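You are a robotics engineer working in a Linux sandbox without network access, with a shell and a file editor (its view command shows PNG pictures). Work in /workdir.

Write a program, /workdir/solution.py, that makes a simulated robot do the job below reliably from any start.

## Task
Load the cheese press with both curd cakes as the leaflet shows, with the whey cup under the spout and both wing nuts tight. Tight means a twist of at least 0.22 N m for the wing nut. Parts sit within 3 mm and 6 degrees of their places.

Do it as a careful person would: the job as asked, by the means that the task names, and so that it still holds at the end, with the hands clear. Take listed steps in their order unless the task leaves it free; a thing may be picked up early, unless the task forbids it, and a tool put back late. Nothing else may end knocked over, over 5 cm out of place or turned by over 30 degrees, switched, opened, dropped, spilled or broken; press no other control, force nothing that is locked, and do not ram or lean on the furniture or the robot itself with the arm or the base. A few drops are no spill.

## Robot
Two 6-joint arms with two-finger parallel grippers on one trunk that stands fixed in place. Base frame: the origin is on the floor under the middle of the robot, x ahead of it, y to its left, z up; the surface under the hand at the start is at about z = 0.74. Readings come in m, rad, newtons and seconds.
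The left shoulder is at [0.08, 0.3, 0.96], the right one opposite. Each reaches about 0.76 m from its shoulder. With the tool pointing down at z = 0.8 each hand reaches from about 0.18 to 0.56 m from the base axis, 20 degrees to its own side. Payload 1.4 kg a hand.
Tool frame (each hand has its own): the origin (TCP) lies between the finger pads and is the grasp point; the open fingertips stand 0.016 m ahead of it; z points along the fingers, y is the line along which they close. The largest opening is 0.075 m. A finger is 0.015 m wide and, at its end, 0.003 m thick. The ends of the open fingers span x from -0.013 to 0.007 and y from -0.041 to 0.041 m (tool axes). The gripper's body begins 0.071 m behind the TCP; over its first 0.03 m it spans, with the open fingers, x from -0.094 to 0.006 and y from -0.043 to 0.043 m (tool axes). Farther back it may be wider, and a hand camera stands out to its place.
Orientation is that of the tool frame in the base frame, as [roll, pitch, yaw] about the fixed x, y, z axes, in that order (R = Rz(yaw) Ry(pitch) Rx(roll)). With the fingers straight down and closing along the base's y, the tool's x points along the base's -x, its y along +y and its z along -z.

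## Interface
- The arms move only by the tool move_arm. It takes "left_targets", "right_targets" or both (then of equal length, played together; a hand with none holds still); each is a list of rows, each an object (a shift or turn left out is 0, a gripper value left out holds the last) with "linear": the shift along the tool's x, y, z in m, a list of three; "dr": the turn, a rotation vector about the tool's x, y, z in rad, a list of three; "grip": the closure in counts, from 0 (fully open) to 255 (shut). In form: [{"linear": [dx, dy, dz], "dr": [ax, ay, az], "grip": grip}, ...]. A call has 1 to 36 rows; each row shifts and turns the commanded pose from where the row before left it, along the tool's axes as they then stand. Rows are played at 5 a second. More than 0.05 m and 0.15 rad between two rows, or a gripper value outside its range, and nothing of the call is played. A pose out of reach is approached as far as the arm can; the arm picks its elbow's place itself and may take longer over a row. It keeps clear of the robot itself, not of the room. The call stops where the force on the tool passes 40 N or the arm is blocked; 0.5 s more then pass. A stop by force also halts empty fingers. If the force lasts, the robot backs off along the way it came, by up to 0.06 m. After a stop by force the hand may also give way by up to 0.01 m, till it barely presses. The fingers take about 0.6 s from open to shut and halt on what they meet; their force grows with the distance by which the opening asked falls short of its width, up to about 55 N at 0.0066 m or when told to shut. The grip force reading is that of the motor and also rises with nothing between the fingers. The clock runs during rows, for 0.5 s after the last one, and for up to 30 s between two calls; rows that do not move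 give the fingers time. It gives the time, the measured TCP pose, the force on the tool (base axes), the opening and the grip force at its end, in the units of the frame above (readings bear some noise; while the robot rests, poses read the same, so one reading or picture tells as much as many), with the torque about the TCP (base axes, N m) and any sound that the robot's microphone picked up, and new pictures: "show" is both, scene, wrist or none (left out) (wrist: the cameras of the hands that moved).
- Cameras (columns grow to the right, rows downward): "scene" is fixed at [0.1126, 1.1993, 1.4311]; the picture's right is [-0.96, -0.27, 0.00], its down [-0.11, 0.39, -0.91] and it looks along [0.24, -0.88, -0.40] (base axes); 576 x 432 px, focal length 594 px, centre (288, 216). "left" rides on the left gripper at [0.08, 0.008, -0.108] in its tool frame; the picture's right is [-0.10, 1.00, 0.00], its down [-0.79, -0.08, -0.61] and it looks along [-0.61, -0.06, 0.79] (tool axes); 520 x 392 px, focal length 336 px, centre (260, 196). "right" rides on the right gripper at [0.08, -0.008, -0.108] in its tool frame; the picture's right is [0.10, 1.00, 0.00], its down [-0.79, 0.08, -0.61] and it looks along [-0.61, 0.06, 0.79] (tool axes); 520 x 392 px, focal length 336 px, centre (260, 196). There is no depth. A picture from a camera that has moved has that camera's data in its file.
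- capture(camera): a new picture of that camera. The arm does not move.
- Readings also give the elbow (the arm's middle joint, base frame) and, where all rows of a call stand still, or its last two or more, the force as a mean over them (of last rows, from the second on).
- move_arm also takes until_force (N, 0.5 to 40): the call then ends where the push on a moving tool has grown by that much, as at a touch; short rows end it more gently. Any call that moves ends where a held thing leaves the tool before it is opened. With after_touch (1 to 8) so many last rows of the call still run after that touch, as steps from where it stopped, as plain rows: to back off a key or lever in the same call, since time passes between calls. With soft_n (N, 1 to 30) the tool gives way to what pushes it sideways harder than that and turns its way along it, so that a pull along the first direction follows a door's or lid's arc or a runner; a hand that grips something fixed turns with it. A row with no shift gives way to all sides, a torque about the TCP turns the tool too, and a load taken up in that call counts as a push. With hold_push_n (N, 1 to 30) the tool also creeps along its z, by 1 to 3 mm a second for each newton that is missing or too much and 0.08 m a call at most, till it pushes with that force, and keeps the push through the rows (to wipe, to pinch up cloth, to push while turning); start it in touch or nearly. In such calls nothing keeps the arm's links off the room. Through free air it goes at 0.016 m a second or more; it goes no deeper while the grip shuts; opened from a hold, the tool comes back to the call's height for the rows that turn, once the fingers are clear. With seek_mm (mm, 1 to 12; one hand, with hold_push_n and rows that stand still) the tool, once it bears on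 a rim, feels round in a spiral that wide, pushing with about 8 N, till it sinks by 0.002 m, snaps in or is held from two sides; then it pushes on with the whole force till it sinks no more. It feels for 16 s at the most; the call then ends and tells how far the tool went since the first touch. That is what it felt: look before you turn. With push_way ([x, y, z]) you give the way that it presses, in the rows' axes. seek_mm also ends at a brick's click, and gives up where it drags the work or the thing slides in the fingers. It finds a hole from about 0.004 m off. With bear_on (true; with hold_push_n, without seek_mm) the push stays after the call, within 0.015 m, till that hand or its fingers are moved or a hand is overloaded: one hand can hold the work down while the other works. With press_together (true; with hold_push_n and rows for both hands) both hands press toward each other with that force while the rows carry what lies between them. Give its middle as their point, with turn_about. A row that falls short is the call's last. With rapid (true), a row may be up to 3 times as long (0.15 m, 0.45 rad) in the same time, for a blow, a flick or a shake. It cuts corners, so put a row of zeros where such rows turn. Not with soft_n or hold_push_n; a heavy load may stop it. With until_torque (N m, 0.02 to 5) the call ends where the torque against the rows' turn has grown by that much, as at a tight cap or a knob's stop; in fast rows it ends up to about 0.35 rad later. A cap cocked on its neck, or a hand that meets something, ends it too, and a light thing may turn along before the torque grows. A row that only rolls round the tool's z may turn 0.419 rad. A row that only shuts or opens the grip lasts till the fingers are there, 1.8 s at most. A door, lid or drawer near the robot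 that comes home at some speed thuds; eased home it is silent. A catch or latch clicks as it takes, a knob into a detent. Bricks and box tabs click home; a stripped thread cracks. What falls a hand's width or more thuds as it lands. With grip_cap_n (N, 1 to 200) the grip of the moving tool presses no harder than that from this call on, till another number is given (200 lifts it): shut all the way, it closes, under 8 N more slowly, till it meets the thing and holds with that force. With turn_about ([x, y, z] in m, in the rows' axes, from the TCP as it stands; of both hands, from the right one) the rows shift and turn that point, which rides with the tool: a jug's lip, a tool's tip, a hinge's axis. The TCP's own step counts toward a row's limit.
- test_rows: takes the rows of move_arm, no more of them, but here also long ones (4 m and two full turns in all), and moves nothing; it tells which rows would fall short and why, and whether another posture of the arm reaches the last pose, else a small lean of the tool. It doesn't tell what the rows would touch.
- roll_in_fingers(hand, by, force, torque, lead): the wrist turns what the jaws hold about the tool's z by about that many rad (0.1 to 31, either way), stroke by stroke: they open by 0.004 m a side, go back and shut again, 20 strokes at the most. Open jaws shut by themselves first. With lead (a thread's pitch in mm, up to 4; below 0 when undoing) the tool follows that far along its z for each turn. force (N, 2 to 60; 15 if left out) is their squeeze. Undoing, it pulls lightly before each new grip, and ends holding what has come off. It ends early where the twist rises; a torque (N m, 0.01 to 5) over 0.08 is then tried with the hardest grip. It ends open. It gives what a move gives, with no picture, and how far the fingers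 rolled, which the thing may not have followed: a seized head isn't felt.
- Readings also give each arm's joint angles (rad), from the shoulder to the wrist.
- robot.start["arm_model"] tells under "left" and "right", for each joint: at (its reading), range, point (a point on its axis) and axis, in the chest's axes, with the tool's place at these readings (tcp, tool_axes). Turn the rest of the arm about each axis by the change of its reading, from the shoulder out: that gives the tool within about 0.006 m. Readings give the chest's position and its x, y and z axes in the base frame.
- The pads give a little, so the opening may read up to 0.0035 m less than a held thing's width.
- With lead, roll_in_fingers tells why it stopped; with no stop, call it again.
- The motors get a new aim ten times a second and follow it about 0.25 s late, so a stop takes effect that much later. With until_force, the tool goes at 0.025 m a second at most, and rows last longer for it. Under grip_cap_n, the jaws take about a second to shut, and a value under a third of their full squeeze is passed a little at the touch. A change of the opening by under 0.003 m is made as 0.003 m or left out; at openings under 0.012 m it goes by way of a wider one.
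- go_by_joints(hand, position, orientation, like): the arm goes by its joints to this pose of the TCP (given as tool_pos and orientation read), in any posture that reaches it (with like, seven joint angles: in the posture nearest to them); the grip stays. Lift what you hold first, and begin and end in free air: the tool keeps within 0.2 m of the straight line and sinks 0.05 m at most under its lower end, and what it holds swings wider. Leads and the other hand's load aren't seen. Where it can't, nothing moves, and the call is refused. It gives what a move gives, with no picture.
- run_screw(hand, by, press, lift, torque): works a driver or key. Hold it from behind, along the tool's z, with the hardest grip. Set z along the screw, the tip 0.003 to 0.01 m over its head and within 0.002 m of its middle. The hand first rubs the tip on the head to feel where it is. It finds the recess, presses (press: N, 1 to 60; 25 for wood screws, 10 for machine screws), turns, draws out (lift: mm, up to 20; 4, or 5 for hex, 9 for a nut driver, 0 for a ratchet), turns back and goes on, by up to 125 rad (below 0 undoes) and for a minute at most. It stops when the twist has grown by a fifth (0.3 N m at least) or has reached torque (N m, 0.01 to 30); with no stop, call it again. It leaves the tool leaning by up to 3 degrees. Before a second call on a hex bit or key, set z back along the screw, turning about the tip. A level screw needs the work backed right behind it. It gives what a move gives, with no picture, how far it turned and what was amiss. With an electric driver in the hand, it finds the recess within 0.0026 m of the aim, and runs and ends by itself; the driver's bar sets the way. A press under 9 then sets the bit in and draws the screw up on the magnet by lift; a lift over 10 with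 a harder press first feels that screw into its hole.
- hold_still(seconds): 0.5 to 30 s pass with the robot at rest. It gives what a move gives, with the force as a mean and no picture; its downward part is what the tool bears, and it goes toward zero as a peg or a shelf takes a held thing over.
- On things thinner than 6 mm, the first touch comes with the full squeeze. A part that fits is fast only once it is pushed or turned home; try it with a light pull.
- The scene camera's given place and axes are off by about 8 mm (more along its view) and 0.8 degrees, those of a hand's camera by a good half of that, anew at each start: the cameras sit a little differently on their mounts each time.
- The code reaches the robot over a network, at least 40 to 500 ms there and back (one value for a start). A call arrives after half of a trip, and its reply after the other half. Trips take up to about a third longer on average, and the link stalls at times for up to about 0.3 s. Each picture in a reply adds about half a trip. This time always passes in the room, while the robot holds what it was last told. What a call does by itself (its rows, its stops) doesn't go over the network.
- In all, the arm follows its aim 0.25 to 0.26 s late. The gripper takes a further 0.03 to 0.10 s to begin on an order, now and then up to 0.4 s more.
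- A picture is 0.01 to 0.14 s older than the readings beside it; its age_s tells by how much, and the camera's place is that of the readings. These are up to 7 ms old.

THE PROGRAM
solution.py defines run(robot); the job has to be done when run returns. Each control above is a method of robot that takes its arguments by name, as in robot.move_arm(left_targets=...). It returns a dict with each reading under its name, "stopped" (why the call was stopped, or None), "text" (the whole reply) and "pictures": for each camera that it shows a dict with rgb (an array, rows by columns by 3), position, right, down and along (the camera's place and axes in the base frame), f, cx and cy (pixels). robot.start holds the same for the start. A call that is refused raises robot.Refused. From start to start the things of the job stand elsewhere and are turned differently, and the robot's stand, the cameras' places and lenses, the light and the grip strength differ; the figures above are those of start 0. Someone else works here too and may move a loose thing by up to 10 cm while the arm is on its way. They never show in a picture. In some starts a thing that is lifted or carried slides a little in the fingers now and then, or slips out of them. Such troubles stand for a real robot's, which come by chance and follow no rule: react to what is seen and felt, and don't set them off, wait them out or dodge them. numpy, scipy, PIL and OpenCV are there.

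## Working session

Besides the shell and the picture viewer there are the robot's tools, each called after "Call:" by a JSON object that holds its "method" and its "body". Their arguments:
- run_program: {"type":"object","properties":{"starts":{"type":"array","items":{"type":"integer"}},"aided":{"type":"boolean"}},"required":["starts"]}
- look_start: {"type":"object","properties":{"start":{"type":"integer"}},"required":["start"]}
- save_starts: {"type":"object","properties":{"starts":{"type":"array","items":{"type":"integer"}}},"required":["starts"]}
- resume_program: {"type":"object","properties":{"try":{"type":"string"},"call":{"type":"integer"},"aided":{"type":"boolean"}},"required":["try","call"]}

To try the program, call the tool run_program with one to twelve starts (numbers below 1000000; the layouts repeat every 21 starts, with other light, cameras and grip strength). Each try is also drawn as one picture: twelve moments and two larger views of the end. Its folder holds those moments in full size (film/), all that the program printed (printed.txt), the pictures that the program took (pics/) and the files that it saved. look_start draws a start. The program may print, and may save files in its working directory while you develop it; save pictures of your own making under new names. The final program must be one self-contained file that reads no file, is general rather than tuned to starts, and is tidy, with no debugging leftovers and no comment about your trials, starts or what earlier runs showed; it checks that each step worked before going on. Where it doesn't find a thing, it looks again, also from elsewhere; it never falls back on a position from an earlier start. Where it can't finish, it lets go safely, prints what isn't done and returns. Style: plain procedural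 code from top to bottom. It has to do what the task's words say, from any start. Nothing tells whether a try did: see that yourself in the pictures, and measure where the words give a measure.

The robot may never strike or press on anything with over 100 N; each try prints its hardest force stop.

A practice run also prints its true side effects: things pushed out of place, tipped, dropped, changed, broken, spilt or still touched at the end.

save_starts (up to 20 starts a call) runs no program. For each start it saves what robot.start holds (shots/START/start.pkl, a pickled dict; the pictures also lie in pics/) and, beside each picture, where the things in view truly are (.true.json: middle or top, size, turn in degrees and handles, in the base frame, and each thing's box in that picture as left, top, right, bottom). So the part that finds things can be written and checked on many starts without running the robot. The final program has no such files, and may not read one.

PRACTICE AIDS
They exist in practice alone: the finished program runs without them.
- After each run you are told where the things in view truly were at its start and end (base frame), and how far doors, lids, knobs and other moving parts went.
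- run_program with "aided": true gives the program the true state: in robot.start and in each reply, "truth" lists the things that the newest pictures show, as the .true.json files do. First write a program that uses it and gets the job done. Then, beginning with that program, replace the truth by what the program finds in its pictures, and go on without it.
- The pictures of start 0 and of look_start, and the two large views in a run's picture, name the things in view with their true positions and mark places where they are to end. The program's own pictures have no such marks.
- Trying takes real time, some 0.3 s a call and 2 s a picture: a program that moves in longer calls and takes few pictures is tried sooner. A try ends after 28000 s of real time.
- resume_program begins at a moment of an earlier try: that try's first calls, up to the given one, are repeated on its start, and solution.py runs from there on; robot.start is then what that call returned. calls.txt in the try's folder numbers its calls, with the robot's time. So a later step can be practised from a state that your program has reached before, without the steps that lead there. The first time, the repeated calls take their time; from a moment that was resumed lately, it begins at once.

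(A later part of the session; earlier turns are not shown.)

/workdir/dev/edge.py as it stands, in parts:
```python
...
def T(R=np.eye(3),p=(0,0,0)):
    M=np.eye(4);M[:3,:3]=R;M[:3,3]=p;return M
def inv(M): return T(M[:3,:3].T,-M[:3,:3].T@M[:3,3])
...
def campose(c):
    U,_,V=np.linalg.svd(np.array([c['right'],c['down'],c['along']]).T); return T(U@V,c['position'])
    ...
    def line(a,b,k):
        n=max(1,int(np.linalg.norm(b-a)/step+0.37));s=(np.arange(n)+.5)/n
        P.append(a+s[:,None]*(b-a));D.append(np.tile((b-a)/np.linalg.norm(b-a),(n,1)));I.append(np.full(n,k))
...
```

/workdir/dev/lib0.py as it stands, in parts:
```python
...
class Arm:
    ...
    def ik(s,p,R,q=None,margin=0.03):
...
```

Call:
{"method": "run_program", "body": {"starts": [1,2,3]}}

```text
start 1: the program ran to its end; ended at 283 s after 147 calls; force stops 0; side effects: none; picture: runs/009_start1/film.png
truly, at the start (base frame, m): whey pan middle [0.627, 0.311, 0.749], turned -119.0 degrees; cheese mould middle [0.36, 0.304, 0.775], turned -90.0 degrees; curd cake middle [0.361, -0.185, 0.774], turned -66.0 degrees; wooden follower middle [0.617, -0.219, 0.767], turned -102.0 degrees; cheese mould middle [0.464, 0.199, 0.775], turned -83.0 degrees; curd cake middle [0.395, -0.262, 0.774], turned -66.0 degrees; wooden follower middle [0.529, -0.211, 0.767], turned -83.0 degrees; pressure bar middle [0.546, -0.385, 0.748], turned 10.0 degrees; whey cup middle [0.457, 0.439, 0.762], turned -113.0 degrees; wing nut middle [0.314, -0.457, 0.751], turned -97.0 degrees; wing nut middle [0.489, -0.465, 0.751], turned -101.0 degrees; curd board middle [0.378, -0.224, 0.746], turned -66.0 degrees
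truly, at the end (base frame, m): whey pan middle [0.627, 0.311, 0.749], turned -119.0 degrees; cheese mould middle [0.36, 0.304, 0.775], turned -90.0 degrees; curd cake middle [0.361, -0.185, 0.774], turned -66.0 degrees; wooden follower middle [0.617, -0.219, 0.767], turned -102.0 degrees; cheese mould middle [0.464, 0.199, 0.775], turned -83.0 degrees; curd cake middle [0.395, -0.262, 0.774], turned -66.0 degrees; wooden follower middle [0.529, -0.211, 0.767], turned -83.0 degrees; pressure bar middle [0.546, -0.385, 0.748], turned 10.0 degrees; whey cup middle [0.457, 0.439, 0.762], turned -113.0 degrees; wing nut middle [0.314, -0.457, 0.751], turned -97.0 degrees; wing nut middle [0.489, -0.465, 0.751], turned -101.0 degrees; curd board middle [0.378, -0.224, 0.746], turned -66.0 degrees; press leaflet middle [0.835, -0.061, 0.873], turned -79.0 degrees
1.538, 0.705, 1.543, -0.051]
right_elbow: [0.169, -0.287, 1.208]
chest position: [0.0, 0.0, 0.96]
chest axes: [[1.0, 0.0, 0.0], [0.0, 1.0, 0.0], [0.0, 0.0, 1.0]]
creep [array([-0.3, -0.4, -3.8,  3.2, -0.3, -0.2]), array([-0.2, -0.6, -0. ,  0.6,  0.9,  1.5])]
creep [array([-0.2,  1. , -0.6,  1.7, -3. , -1.9]), array([-0.5, -1.7, -0.2, -2.2,  0.5,  1.4])]
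creep [array([-0.9, -2.4,  0.7, -0.3, -1.6, -0.7]), array([-0.1, -0.7,  0.9, -0.1, -2.1, -1.8])]
creep [array([ 0.1, -0.2,  0.6, -2.3, -2.1, -1.5]), array([-0.1,  0.1, -0.6,  2.5,  0.1, -0.1])]
creep [array([ 0.5,  0.3, -3.5,  2.3, -1.8,  0.5]), array([-0.9,  1.3, -2.9,  1.7, -1.5,  3.2])]
creep [array([ 0.5,  1. , -1.4,  1.4,  0.4,  0.4]), array([ 0.3, -1.2,  1.2, -0. ,  0.2,  0.3])]
creep [array([ 1.1, -0.9, -0.2,  1. ,  2.6,  0.9]), array([-0.3, -1.4, -0.1,  1.5,  1. ,  1.3])]
creep [array([-1.2,  1.6, -1. , -0.4, -1.8, -2.6]), array([-0.3,  0.7, -1.4,  0.7, -0.2, -0.3])]
creep [array([-1. ,  4.5, -2.7,  4.2, -0.2, -1.1]), array([ 0.6, -1.1,  1.9, -0.8,  0.3,  0.5])]
creep [array([ 0.4, -0.8, -0.6,  0.3, -0.9, -1.3]), array([-0. ,  0.4,  2.7, -2. , -2. , -0. ])]
creep [array([-0.3, -1.4, -0.1,  0.5, -0.2, -0.2]), array([-1. , -0.1, -3. ,  1.1,  0.4, -0.8])]
creep [array([-0.6, -1.3,  1.8, -0.5, -0.3, -0.5]), array([ 0. ,  1.5, -3.7,  2.3, -2. ,  0. ])]
creep [array([ 0.4,  0.1, -1. ,  0.9, -0.5, -2.1]), array([ 0.1, -0.6,  3.6,  0.8,  1.5,  1.5])]
time: 282.6
left_tool_pos: [0.5304, 0.2523, 0.9808]
left_orientation: [-3.114, 0.632, 3.024]
left_contact_force: [1.6, -0.2, 0.4]
left_mean force: [2.54, 0.13, 0.48]
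left_wrist_torque: [-0.05, 0.04, -0.01]
left_grip_width: 0.0749
left_grasp_force: 0.0
left_joint angles: [0.087, 0.367, 0.0, 1.468, 0.675, 1.525, -0.023]
left_elbow: [0.174, 0.2899, 1.2071]
right_tool_pos: [0.5122, -0.2234, 0.97]
right_orientation: [3.096, 0.59, -2.892]
right_contact_force: [0.1, 0.3, 0.9]
right_mean force: [0.11, 0.19, 0.96]
right_wrist_torque: [-0.01, -0.06, -0.01]
right_grip_width: 0.0749
right_grasp_force: 0.0
right_joint angles: [0.138, 0.354, 0.0, 1.511, 0.695, 1.463, -0.094]
right_elbow: [0.17, -0.2849, 1.208]
chest position: [0.0, 0.0, 0.96]
chest axes: [[1.0, 0.0, 0.0], [0.0, 1.0, 0.0], [0.0, 0.0, 1.0]]
{'left': array([[-0.0071, -0.0307, -0.0234, -0.0198, -0.0156, -0.0104],
       [ 0.007 ,  0.0231,  0.0015,  0.0232,  0.017 ,  0.0125]]), 'right': array([[-0.0078, -0.0299, -0.0103, -0.0303, -0.0179, -0.0103],
       [ 0.0065,  0.0221,  0.0155,  0.0157,  0.0152,  0.0122]])}

start 2: the program ran to its end; ended at 233 s after 147 calls; force stops 0; side effects: none; picture: runs/009_start2/film.png
truly, at the start (base frame, m): whey pan middle [0.562, 0.332, 0.749], turned -86.0 degrees; cheese mould middle [0.407, 0.36, 0.775], turned -56.0 degrees; curd cake middle [0.443, -0.141, 0.774], turned -81.0 degrees; wooden follower middle [0.634, -0.088, 0.767], turned -75.0 degrees; cheese mould middle [0.38, 0.223, 0.775], turned -72.0 degrees; curd cake middle [0.457, -0.224, 0.774], turned -81.0 degrees; wooden follower middle [0.643, -0.194, 0.767], turned -95.0 degrees; pressure bar middle [0.498, -0.339, 0.748], turned 9.0 degrees; whey cup middle [0.413, 0.462, 0.762], turned -69.0 degrees; wing nut middle [0.397, -0.458, 0.751], turned -81.0 degrees; wing nut middle [0.568, -0.456, 0.751], turned -85.0 degrees; curd board middle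 [0.45, -0.182, 0.746], turned -81.0 degrees
truly, at the end (base frame, m): whey pan middle [0.562, 0.332, 0.749], turned -86.0 degrees; cheese mould middle [0.407, 0.36, 0.775], turned -56.0 degrees; curd cake middle [0.443, -0.141, 0.774], turned -81.0 degrees; wooden follower middle [0.634, -0.088, 0.767], turned -75.0 degrees; cheese mould middle [0.38, 0.223, 0.775], turned -72.0 degrees; curd cake middle [0.457, -0.224, 0.774], turned -81.0 degrees; wooden follower middle [0.643, -0.194, 0.767], turned -95.0 degrees; pressure bar middle [0.498, -0.339, 0.748], turned 9.0 degrees; whey cup middle [0.413, 0.462, 0.762], turned -69.0 degrees; wing nut middle [0.397, -0.458, 0.751], turned -81.0 degrees; wing nut middle [0.568, -0.456, 0.751], turned -85.0 degrees; curd board middle [0.45, -0.182, 0.746], turned -81.0 degrees; press leaflet middle [0.863, 0.04, 0.873], turned -77.0 degrees
, 1.543, -0.051]
right_elbow: [0.1692, -0.2869, 1.2078]
chest position: [0.0002, 0.0, 0.9601]
chest axes: [[1.0, 0.0, 0.0], [0.0, 1.0, 0.0], [0.0, 0.0, 1.0]]
creep [array([-0.6, -1.1, -1.1,  0.3, -0.5, -0.4]), array([-0.3, -0.9,  3.7, -0.6, -0.3,  3.9])]
creep [array([ 1.3,  2. ,  0.1, -0.1,  0.8,  1. ]), array([-1.6, -1. , -0.6, -2.3, -1.2, -1.1])]
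creep [array([-0.2, -1.6,  0.5, -1.9, -0.2, -0. ]), array([ 0.6, -0.3, -0.4,  0.7, -0.2, -0.3])]
creep [array([ 0.7,  0.1, -1. , -1.2,  1.8, -0.2]), array([ 0.7, -0.8,  0.8,  1.2, -0.7, -1.2])]
creep [array([ 0.4, -1.6, -0.6, -1.5, -3.2, -1.2]), array([-1.4, -0.2, -1.2, -1.4, -2.5, -0.2])]
creep [array([ 1.9, -0.5,  2.3, -0.9,  3.4,  3. ]), array([ 0.6, -0.7,  1. , -0.3,  0.3,  0.5])]
creep [array([ 0.3, -0.2,  2.3, -1. ,  0.3,  0.2]), array([-0.9, -0.2, -2.4,  1.7, -1.6,  0.9])]
creep [array([-1.7,  2.8,  2. ,  0.3, -3.6, -5.6]), array([-1. , -0.2,  0.6, -2.4, -1.5,  0.9])]
creep [array([-0.5, -0.9,  1.2, -2.4,  1.6, -0.4]), array([-1.1,  0.1, -0.1,  1.1, -1.5, -1. ])]
creep [array([ 1.4,  1.3, -2.5,  1.2,  1.7, -0.5]), array([ 0.7,  0.7,  2.3, -1. ,  1. ,  1.4])]
creep [array([-0.1,  0.5, -3. ,  1.2,  3. ,  1.7]), array([ 0.3,  0.7, -4.1,  1.3,  2.1,  0.3])]
creep [array([-0.6, -1.3,  2.2, -0.9, -0.3, -0.5]), array([-0.2,  1.4, -3.4,  2.1, -2.1, -0.2])]
creep [array([ 0.5, -0.6,  0.8, -0.1, -0.8, -1.2]), array([-0.3,  0.4,  0.7,  0.8,  1.1,  1.3])]
time: 232.5
left_tool_pos: [0.5193, 0.2537, 0.9731]
left_orientation: [-3.104, 0.581, 3.026]
left_contact_force: [3.2, -0.5, 0.3]
left_mean force: [3.59, 0.08, 1.01]
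left_wrist_torque: [-0.06, 0.04, -0.01]
left_grip_width: 0.075
left_grasp_force: 0.0
left_joint angles: [0.082, 0.367, 0.0, 1.477, 0.717, 1.515, -0.026]
left_elbow: [0.174, 0.29, 1.2059]
right_tool_pos: [0.5069, -0.2232, 0.9714]
right_orientation: [3.11, 0.583, -2.906]
right_contact_force: [-0.4, 0.0, 1.5]
right_mean force: [-0.72, 0.35, 0.67]
right_wrist_torque: [0.01, -0.04, -0.06]
right_grip_width: 0.075
right_grasp_force: 0.1
right_joint angles: [0.148, 0.335, 0.0, 1.527, 0.7, 1.491, -0.073]
right_elbow: [0.1659, -0.2841, 1.209]
chest position: [0.0002, 0.0, 0.9601]
chest axes: [[1.0, 0.0, 0.0], [0.0, 1.0, 0.0], [0.0, 0.0, 1.0]]
{'left': array([[-0.0063, -0.0261, -0.0229, -0.0171, -0.0132, -0.0123],
       [ 0.0099,  0.0245,  0.0102,  0.0235,  0.0158,  0.0186]]), 'right': array([[-0.0087, -0.0292, -0.0222, -0.0242, -0.0179, -0.0125],
       [ 0.0062,  0.0222,  0.018 ,  0.017 ,  0.0188,  0.0095]])}

start 3: the program ran to its end; ended at 224 s after 147 calls; force stops 0; side effects: none; picture: runs/009_start3/film.png
truly, at the start (base frame, m): whey pan middle [0.557, 0.231, 0.749], turned -91.0 degrees; cheese mould middle [0.333, 0.226, 0.775], turned -74.0 degrees; curd cake middle [0.367, -0.18, 0.774], turned -84.0 degrees; wooden follower middle [0.509, -0.181, 0.767], turned -89.0 degrees; cheese mould middle [0.449, 0.21, 0.775], turned -91.0 degrees; curd cake middle [0.377, -0.263, 0.774], turned -84.0 degrees; wooden follower middle [0.614, -0.313, 0.767], turned -98.0 degrees; pressure bar middle [0.543, -0.384, 0.748], turned -2.0 degrees; whey cup middle [0.54, 0.435, 0.762], turned -80.0 degrees; wing nut middle [0.389, -0.479, 0.751], turned -80.0 degrees; wing nut middle [0.638, -0.464, 0.751], turned -77.0 degrees; curd board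 middle [0.372, -0.222, 0.746], turned -84.0 degrees
truly, at the end (base frame, m): whey pan middle [0.557, 0.231, 0.749], turned -91.0 degrees; cheese mould middle [0.333, 0.226, 0.775], turned -74.0 degrees; curd cake middle [0.367, -0.18, 0.774], turned -84.0 degrees; wooden follower middle [0.509, -0.181, 0.767], turned -89.0 degrees; cheese mould middle [0.449, 0.21, 0.775], turned -91.0 degrees; wooden follower middle [0.614, -0.313, 0.767], turned -98.0 degrees; pressure bar middle [0.543, -0.384, 0.748], turned -2.0 degrees; whey cup middle [0.54, 0.435, 0.762], turned -80.0 degrees; wing nut middle [0.638, -0.464, 0.751], turned -77.0 degrees; curd board middle [0.372, -0.222, 0.746], turned -84.0 degrees; press leaflet middle [0.753, 0.007, 0.873], turned -86.0 degrees
0, 1.531, 0.712, 1.545, -0.047]
right_elbow: [0.169, -0.2869, 1.2081]
chest position: [-0.0001, 0.0, 0.9601]
chest axes: [[1.0, 0.0, 0.0], [0.0, 1.0, 0.0], [0.0, 0.0, 1.0]]
creep [array([-0.9, -0. , -5.1,  3.3, -1.7, -0.6]), array([-0.9, -1.4,  2.3, -0.8, -2.5, -0.8])]
creep [array([0.6, 1.3, 0.2, 0.4, 0.4, 0.4]), array([ 1. , -3.7,  2.6, -3.1,  1.7,  0.2])]
creep [array([ 0.3, -0.7, -1.1,  0.8, -0.4, -0.5]), array([ 0.7, -1.4,  2.6, -1.3, -0.1, -0.2])]
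creep [array([ 0.5, -1.7,  1.8, -4.2,  1.1, -1.2]), array([-0.9, -1.4,  2.3, -0.8, -0.5, -0.7])]
creep [array([-0.9, -1.5, -0.7, -1.7, -1.8, -0.6]), array([-0. ,  2.6, -3.1,  4.5,  1.4,  1.4])]
creep [array([-0.5, -1.5,  2. ,  1.5, -1.3, -2.1]), array([ 0.4,  2. , -1.4,  1.5, -0.6,  0.2])]
creep [array([1.4, 0.7, 1.5, 0.6, 2.4, 0.2]), array([ 0.1,  0.2, -3.4,  2.2, -0. ,  0.1])]
creep [array([-0.8, -1.6,  2.7, -1. , -1.5, -2.4]), array([-0.5,  0.7, -1. ,  0.3, -0.3, -0.5])]
creep [array([-0.7, -1.9,  0.2, -0.4,  1.5, -0.5]), array([-1.4, -0.9,  4.7, -2.6, -3.7, -1.2])]
creep [array([ 0.7,  2.1, -1. ,  2.8,  0.6,  0.5]), array([ 0.7,  4. ,  1.7, -0.8, -1.7,  2.9])]
creep [array([-0.9, -0.5, -2.6,  1.9,  2. ,  0.1]), array([-0.8, -1.5, -1.1,  1.6,  0.1,  0.2])]
creep [array([ 0. , -7.7, -0.9,  0.4,  2.6,  2. ]), array([ 0.8, -0.7,  0.5, -1.9,  0.3,  0.8])]
creep [array([ 0.6, -2. ,  3.2, -3.1, -0.3, -0.3]), array([-0.4, -0.6,  3.6, -1.8, -2.1, -0.4])]
time: 224.5
left_tool_pos: [0.5228, 0.2474, 0.9823]
left_orientation: [-3.114, 0.613, 3.006]
left_contact_force: [3.7, 0.4, 0.7]
left_mean force: [2.78, -0.12, 0.7]
left_wrist_torque: [0.0, 0.08, 0.05]
left_grip_width: 0.075
left_grasp_force: 0.0
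left_joint angles: [0.099, 0.354, 0.0, 1.47, 0.707, 1.522, -0.031]
left_elbow: [0.1708, 0.2891, 1.2079]
right_tool_pos: [0.5106, -0.226, 0.9629]
right_orientation: [3.087, 0.578, -2.908]
right_contact_force: [-0.7, 0.5, 1.0]
right_mean force: [-0.4, 0.43, 0.8]
right_wrist_torque: [0.0, -0.05, 0.0]
right_grip_width: 0.075
right_grasp_force: 0.1
right_joint angles: [0.131, 0.358, 0.0, 1.527, 0.686, 1.463, -0.086]
right_elbow: [0.1711, -0.2851, 1.2071]
chest position: [-0.0001, 0.0, 0.9601]
chest axes: [[1.0, 0.0, 0.0], [0.0, 1.0, 0.0], [0.0, 0.0, 1.0]]
{'left': array([[-0.0103, -0.0281, -0.0231, -0.0212, -0.0198, -0.0182],
       [ 0.0055,  0.0202, -0.0001,  0.0287,  0.0112,  0.0155]]), 'right': array([[-0.0088, -0.0308, -0.0141, -0.0257, -0.0141, -0.0135],
       [ 0.0081,  0.0187,  0.0164,  0.0231,  0.0176,  0.0142]])}
```

```bash
cd /workdir; ls runs
```

```text
002_start8
003_start8
004_start0
005_start0
006_start0
007_start0
009_start1
009_start2
009_start3
```

```bash
cd /workdir; ls -la --time-style=full-iso runs/009_start*/{fr.pkl,solution.py,film.png}; python3 -c "import matplotlib" ; cat > dev/plot.py <<'E'
import numpy as np, cv2
def scatter(sets,xr,yr,title='',size=(420,320)):
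    im=np.full((size[1],size[0],3),255,np.uint8)
    f=lambda x,y:(int((x-xr[0])/(xr[1]-xr[0])*size[0]),int((1-(y-yr[0])/(yr[1]-yr[0]))*size[1]))
    for r,ax in ((xr,0),(yr,1)):
        st=10**np.floor(np.log10((r[1]-r[0])/2));st*=(1 if (r[1]-r[0])/st<12 else 2)
        for v in np.arange(np.ceil(r[0]/st)*st,r[1],st):
            a,b=(f(v,yr[0]),f(v,yr[1])) if ax==0 else (f(xr[0],v),f(xr[1],v))
            cv2.line(im,a,b,(120,120,120) if abs(v)<1e-9 else (220,220,220),1);cv2.putText(im,'%g'%round(v,6),(a[0]+1,a[1]-2),0,.35,(0,0,0))
    for xy,col in sets:
        for x,y in xy: cv2.circle(im,f(np.clip(x,*xr),np.clip(y,*yr)),2,col,-1)
    cv2.putText(im,title,(30,14),0,.5,(0,0,0));cv2.rectangle(im,(0,0),(size[0]-1,size[1]-1),(0,0,0));return im
def grid(ims,cols,f):
    while len(ims)%cols: ims.append(ims[0]*0)
    cv2.imwrite(f,np.vstack([np.hstack(ims[i:i+cols]) for i in range(0,len(ims),cols)]))
E
python3 - <<'E'
import sys; sys.path.insert(0,'dev')
from plot import *
import pickle
ims=[]
for s,h in ((1,'left'),(3,'right')):
    o=[e for e in pickle.load(open(f'runs/009_start{s}/fr.pkl','rb')) if e[0]==h]
    for j in range(6):
        A=[((e[4][j]-e[2][j])*1e3,(e[6][j]-e[2][j])*1e3) for e in o if e[1]==2]
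        B=[((e[4][j]-e[2][j])*1e3,(e[6][j]-e[2][j])*1e3) for e in o if e[1]!=2]
        ims.append(scatter([(A,(0,0,255)),(B,(255,0,0))],(-60,60),(-30,30),f'{s}{h} j{j+1} move vs cmd-q',(600,330)))
grid(ims,3,'dev/m.png')
E
```

```text
-rw-r--r-- 1 agent agent 1330723 1970-01-01 00:00:00.000000000 +0000 runs/009_start1/film.png
-rw-r--r-- 1 agent agent   92561 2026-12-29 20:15:47.057429120 +0000 runs/009_start1/fr.pkl
-rw-r--r-- 1 agent agent    1939 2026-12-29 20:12:44.819650054 +0000 runs/009_start1/solution.py
-rw-r--r-- 1 agent agent 1371872 1970-01-01 00:00:00.000000000 +0000 runs/009_start2/film.png
-rw-r--r-- 1 agent agent   92561 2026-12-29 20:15:21.390316442 +0000 runs/009_start2/fr.pkl
-rw-r--r-- 1 agent agent    1939 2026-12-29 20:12:44.903534744 +0000 runs/009_start2/solution.py
-rw-r--r-- 1 agent agent 1278957 1970-01-01 00:00:00.000000000 +0000 runs/009_start3/film.png
-rw-r--r-- 1 agent agent   92561 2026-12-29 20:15:12.702419698 +0000 runs/009_start3/fr.pkl
-rw-r--r-- 1 agent agent    1939 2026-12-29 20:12:44.172666601 +0000 runs/009_start3/solution.pyTraceback (most recent call last):
  File "<string>", line 1, in <module>
    import matplotlib
ModuleNotFoundError: No module named 'matplotlib'
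```

View /workdir/dev/m.png

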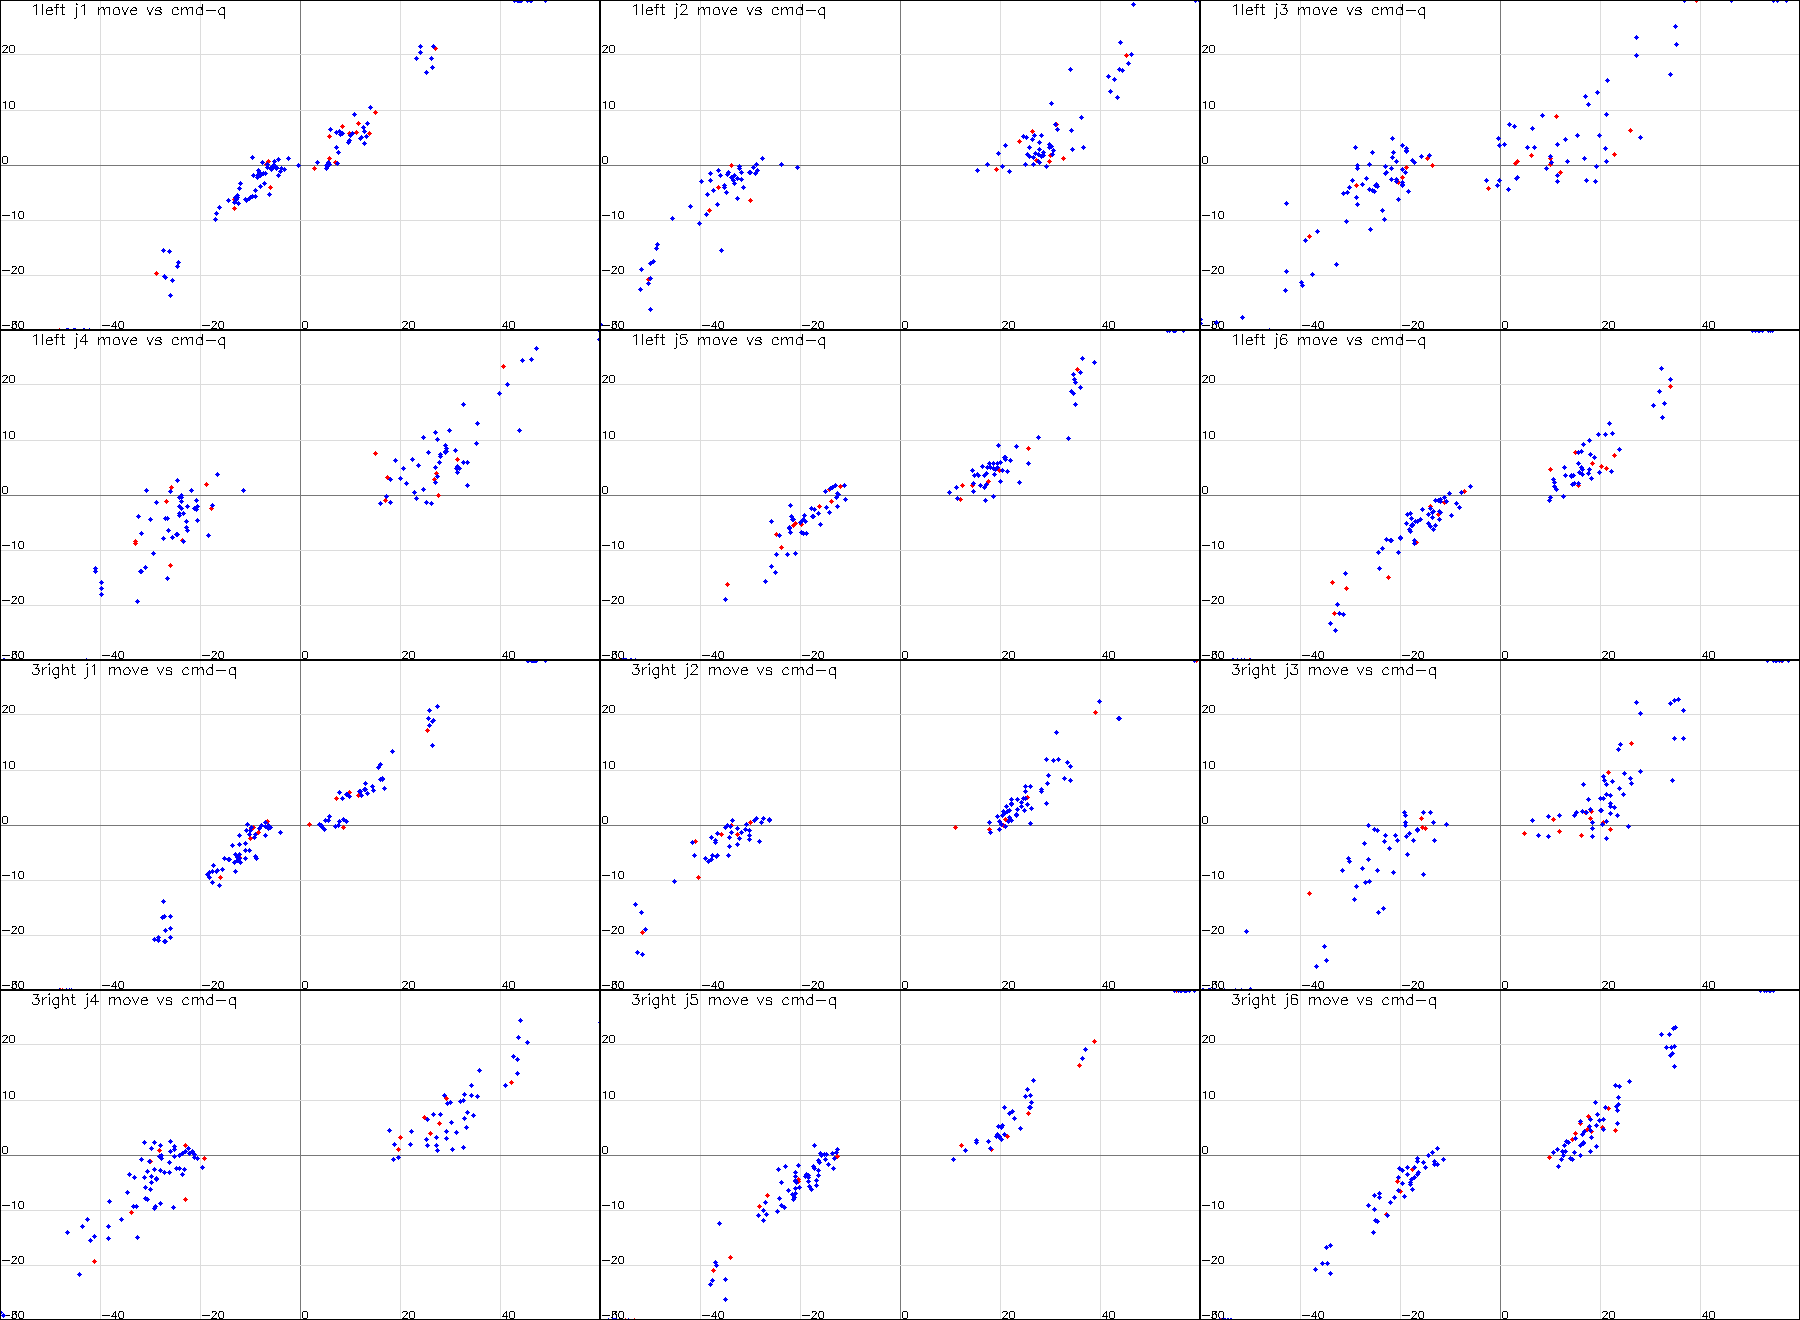

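```bash
cd /workdir; python3 - <<'E'
import sys; sys.path.insert(0,'dev')
from edge import *
np.set_printoptions(precision=2)
R=np.array([[-0.0975,0.9952,0],[-0.787,-0.077,-0.6122],[-0.6093,-0.0597,0.7907]]).T;U,_,Vt=np.linalg.svd(R);R=U@Vt
M0=T(R,[.08,.008,-.108])
for f in ('runs/007_start0/log.pkl','runs/004_start0/log.pkl'):
  L=pickle.load(open(f,'rb'));a=Arm(L['start'],'left')
  for e in L['log']:
    d=e['d']
    if e['h']=='left' and 'left' in d.get('pictures',{}):
        Tt=T(Rot.from_euler('xyz',d['left_orientation']).as_matrix(),d['left_tool_pos'])
        Tc=campose(d['pictures']['left'])@inv(M0)
        qj=np.array(d['left_joint angles'])[J]
        qp=a.ik(Tt[:3,3],Tt[:3,:3],qj,0)[0];qc=a.ik(Tc[:3,3],Tc[:3,:3],qj,0)[0]
        print(qj*1e3,'pose-j',(qp-qj)*1e3,'cam-j',(qc-qj)*1e3,'cam-pose mm',(Tc[:3,3]-Tt[:3,3])*1e3,d['left_tool_pos'])
E
```

```text
[ 365.  965.  330. 1309. 1681.  227.] pose-j [ -1.05 -13.24  28.27 -14.93   0.08  -0.65] cam-j [-0.22 -9.69 20.26 -8.48  1.06 -1.17] cam-pose mm [-0.52 -0.09  0.05] [0.57, 0.1149, 1.0059]
[ 363.  969.  325. 1312. 1681.  227.] pose-j [  0.5  -16.83  32.48 -17.6   -0.15  -1.04] cam-j [ 1.35 -9.87 17.26 -7.14  1.2  -0.69] cam-pose mm [-0.51 -0.08  0.14] [0.5701, 0.1151, 1.0059]
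[ 363.  969.  325. 1312. 1681.  227.] pose-j [ 0.21 -9.41 18.4  -8.99 -0.74 -1.03] cam-j [  1.26 -10.62  19.79  -8.22   0.94  -1.25] cam-pose mm [-0.45 -0.13  0.15] [0.57, 0.1152, 1.0056]
[ 363.  967.  330. 1311. 1682.  227.] pose-j [  0.21 -10.89  21.19 -12.31  -1.74  -1.03] cam-j [ 1.34 -9.18 16.88 -8.26  0.4  -0.54] cam-pose mm [-0.46 -0.12  0.1 ] [0.57, 0.1152, 1.0054]
[ 363.  967.  330. 1311. 1681.  227.] pose-j [  0.07  -8.62  17.61 -11.01  -0.82  -1.15] cam-j [ 1.06 -9.47 17.51 -8.29  1.16 -1.22] cam-pose mm [-0.68  0.04  0.25] [0.5702, 0.1152, 1.0052]
[ 363.  967.  330. 1311. 1681.  227.] pose-j [  0.31   4.85 -10.01   5.53   0.81  -0.63] cam-j [  1.23 -16.76  32.43 -15.36   1.33  -0.85] cam-pose mm [-0.8  -0.13  0.09] [0.57, 0.1154, 1.0052]
[ 363.  967.  330. 1312. 1682.  227.] pose-j [ 0.   -2.52  5.08 -3.17 -0.35 -0.89] cam-j [  0.9  -16.27  31.15 -14.74   0.41  -0.92] cam-pose mm [-0.83 -0.07  0.19] [0.5699, 0.1156, 1.0051]
[  -2.   98. 1669. 1176. 1583.  -12.] pose-j [-0.67  0.95 -0.92  1.33  0.71 -1.14] cam-j [ 0.56 -2.51  3.65 -0.62  1.86 -1.26] cam-pose mm [-0.69 -0.18 -0.19] [0.362, 0.3036, 0.9896]
[ 791.  466. 1297. 1084. 1847.  735.] pose-j [-0.46  0.09 -0.41 -0.66  0.38  0.04] cam-j [ 0.58 -0.34  0.48  0.12 -0.08  0.37] cam-pose mm [-0.64 -0.12 -0.12] [0.3745, 0.0065, 0.967]
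[ 749.  187. 1792.  621. 1838.  382.] pose-j [-0.96  0.19  1.22 -0.59  0.38 -0.33] cam-j [ 0.94 -0.59  0.91  1.9   1.35  0.57] cam-pose mm [-0.75 -0.19  0.21] [0.3765, 0.0448, 0.9512]
[ 571.  -99. 2204.  244. 1567.  -10.] pose-j [ 0.26 -0.52  0.1   0.94  1.76  0.54] cam-j [ 2.56 -3.18  1.52  2.    2.65  0.75] cam-pose mm [-0.87 -0.3   0.26] [0.3758, 0.0972, 0.9496]
[ 148.  232. 1778.  616.  901. -855.] pose-j [ 0.02  1.32 -0.15  2.46  0.09 -1.28] cam-j [ 2.08 -2.91  5.23  0.3   1.7  -0.16] cam-pose mm [-1.16 -0.47 -0.05] [0.4575, 0.1628, 0.9564]
[ 548.   24. 1785.  883. 1531.  -59.] pose-j [ 1.12  0.79  0.39 -0.16  0.65 -0.1 ] cam-j [ 2.51 -1.22  2.13  0.9   1.5   0.82] cam-pose mm [-0.82  0.06  0.03] [0.3509, 0.1175, 0.9886]
[  59.  325. 1292. 1386. 1559.   40.] pose-j [-0.   -1.04 -0.65 -0.34 -0.36 -1.1 ] cam-j [ 1.18 -4.03  4.47 -1.99  1.09  0.34] cam-pose mm [-0.78 -0.18 -0.28] [0.4008, 0.2762, 1.0153]
[ 161.  354. 1484. 1129. 1703.  742.] pose-j [-0.74 -0.59  0.61 -1.39  0.8   0.48] cam-j [-0.42 -2.84  4.05 -1.3   1.26 -0.74] cam-pose mm [-0.91  0.14 -0.11] [0.4281, 0.233, 0.9562]
[ -59.  351. 1531. 1058. 1452. -637.] pose-j [ 0.28 -0.25  0.54 -0.86  0.88 -0.25] cam-j [ 0.75 -4.03  5.44 -1.58  1.25 -0.77] cam-pose mm [-1.04 -0.15  0.06] [0.4353, 0.3286, 0.9456]
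[  -5.  641. 1250. 1047. 1552.  -14.] pose-j [ 0.86  0.11 -0.79  0.44  0.54  1.4 ] cam-j [ 0.99 -3.56  5.19 -2.01  0.63 -0.21] cam-pose mm [-0.8   0.02 -0.  ] [0.4949, 0.2994, 0.9074]
[  -3.  482. 1452. 1276. 1553.  -10.] pose-j [-0.34 -0.85  0.02  0.56  0.82 -0.04] cam-j [ 0.05 -3.62  5.31 -1.44  1.21 -1.69] cam-pose mm [-0.86  0.   -0.27] [0.3923, 0.2988, 0.9266]
[-297.  541. 1319. 1269. 1559.   -9.] pose-j [-0.44  0.75 -0.43  0.35 -0.98 -0.97] cam-j [-0.16 -2.88  4.86 -2.21  0.74 -0.77] cam-pose mm [-0.65 -0.02  0.03] [0.4113, 0.406, 0.933]
[-164.  206. 1721. 1241. 1557. -134.] pose-j [ 1.28  0.22  1.83 -0.37 -0.22 -0.22] cam-j [ 1.61 -2.08  4.94 -1.3   0.29 -1.38] cam-pose mm [-0.58 -0.05 -0.08] [0.33, 0.348, 0.9497]
```

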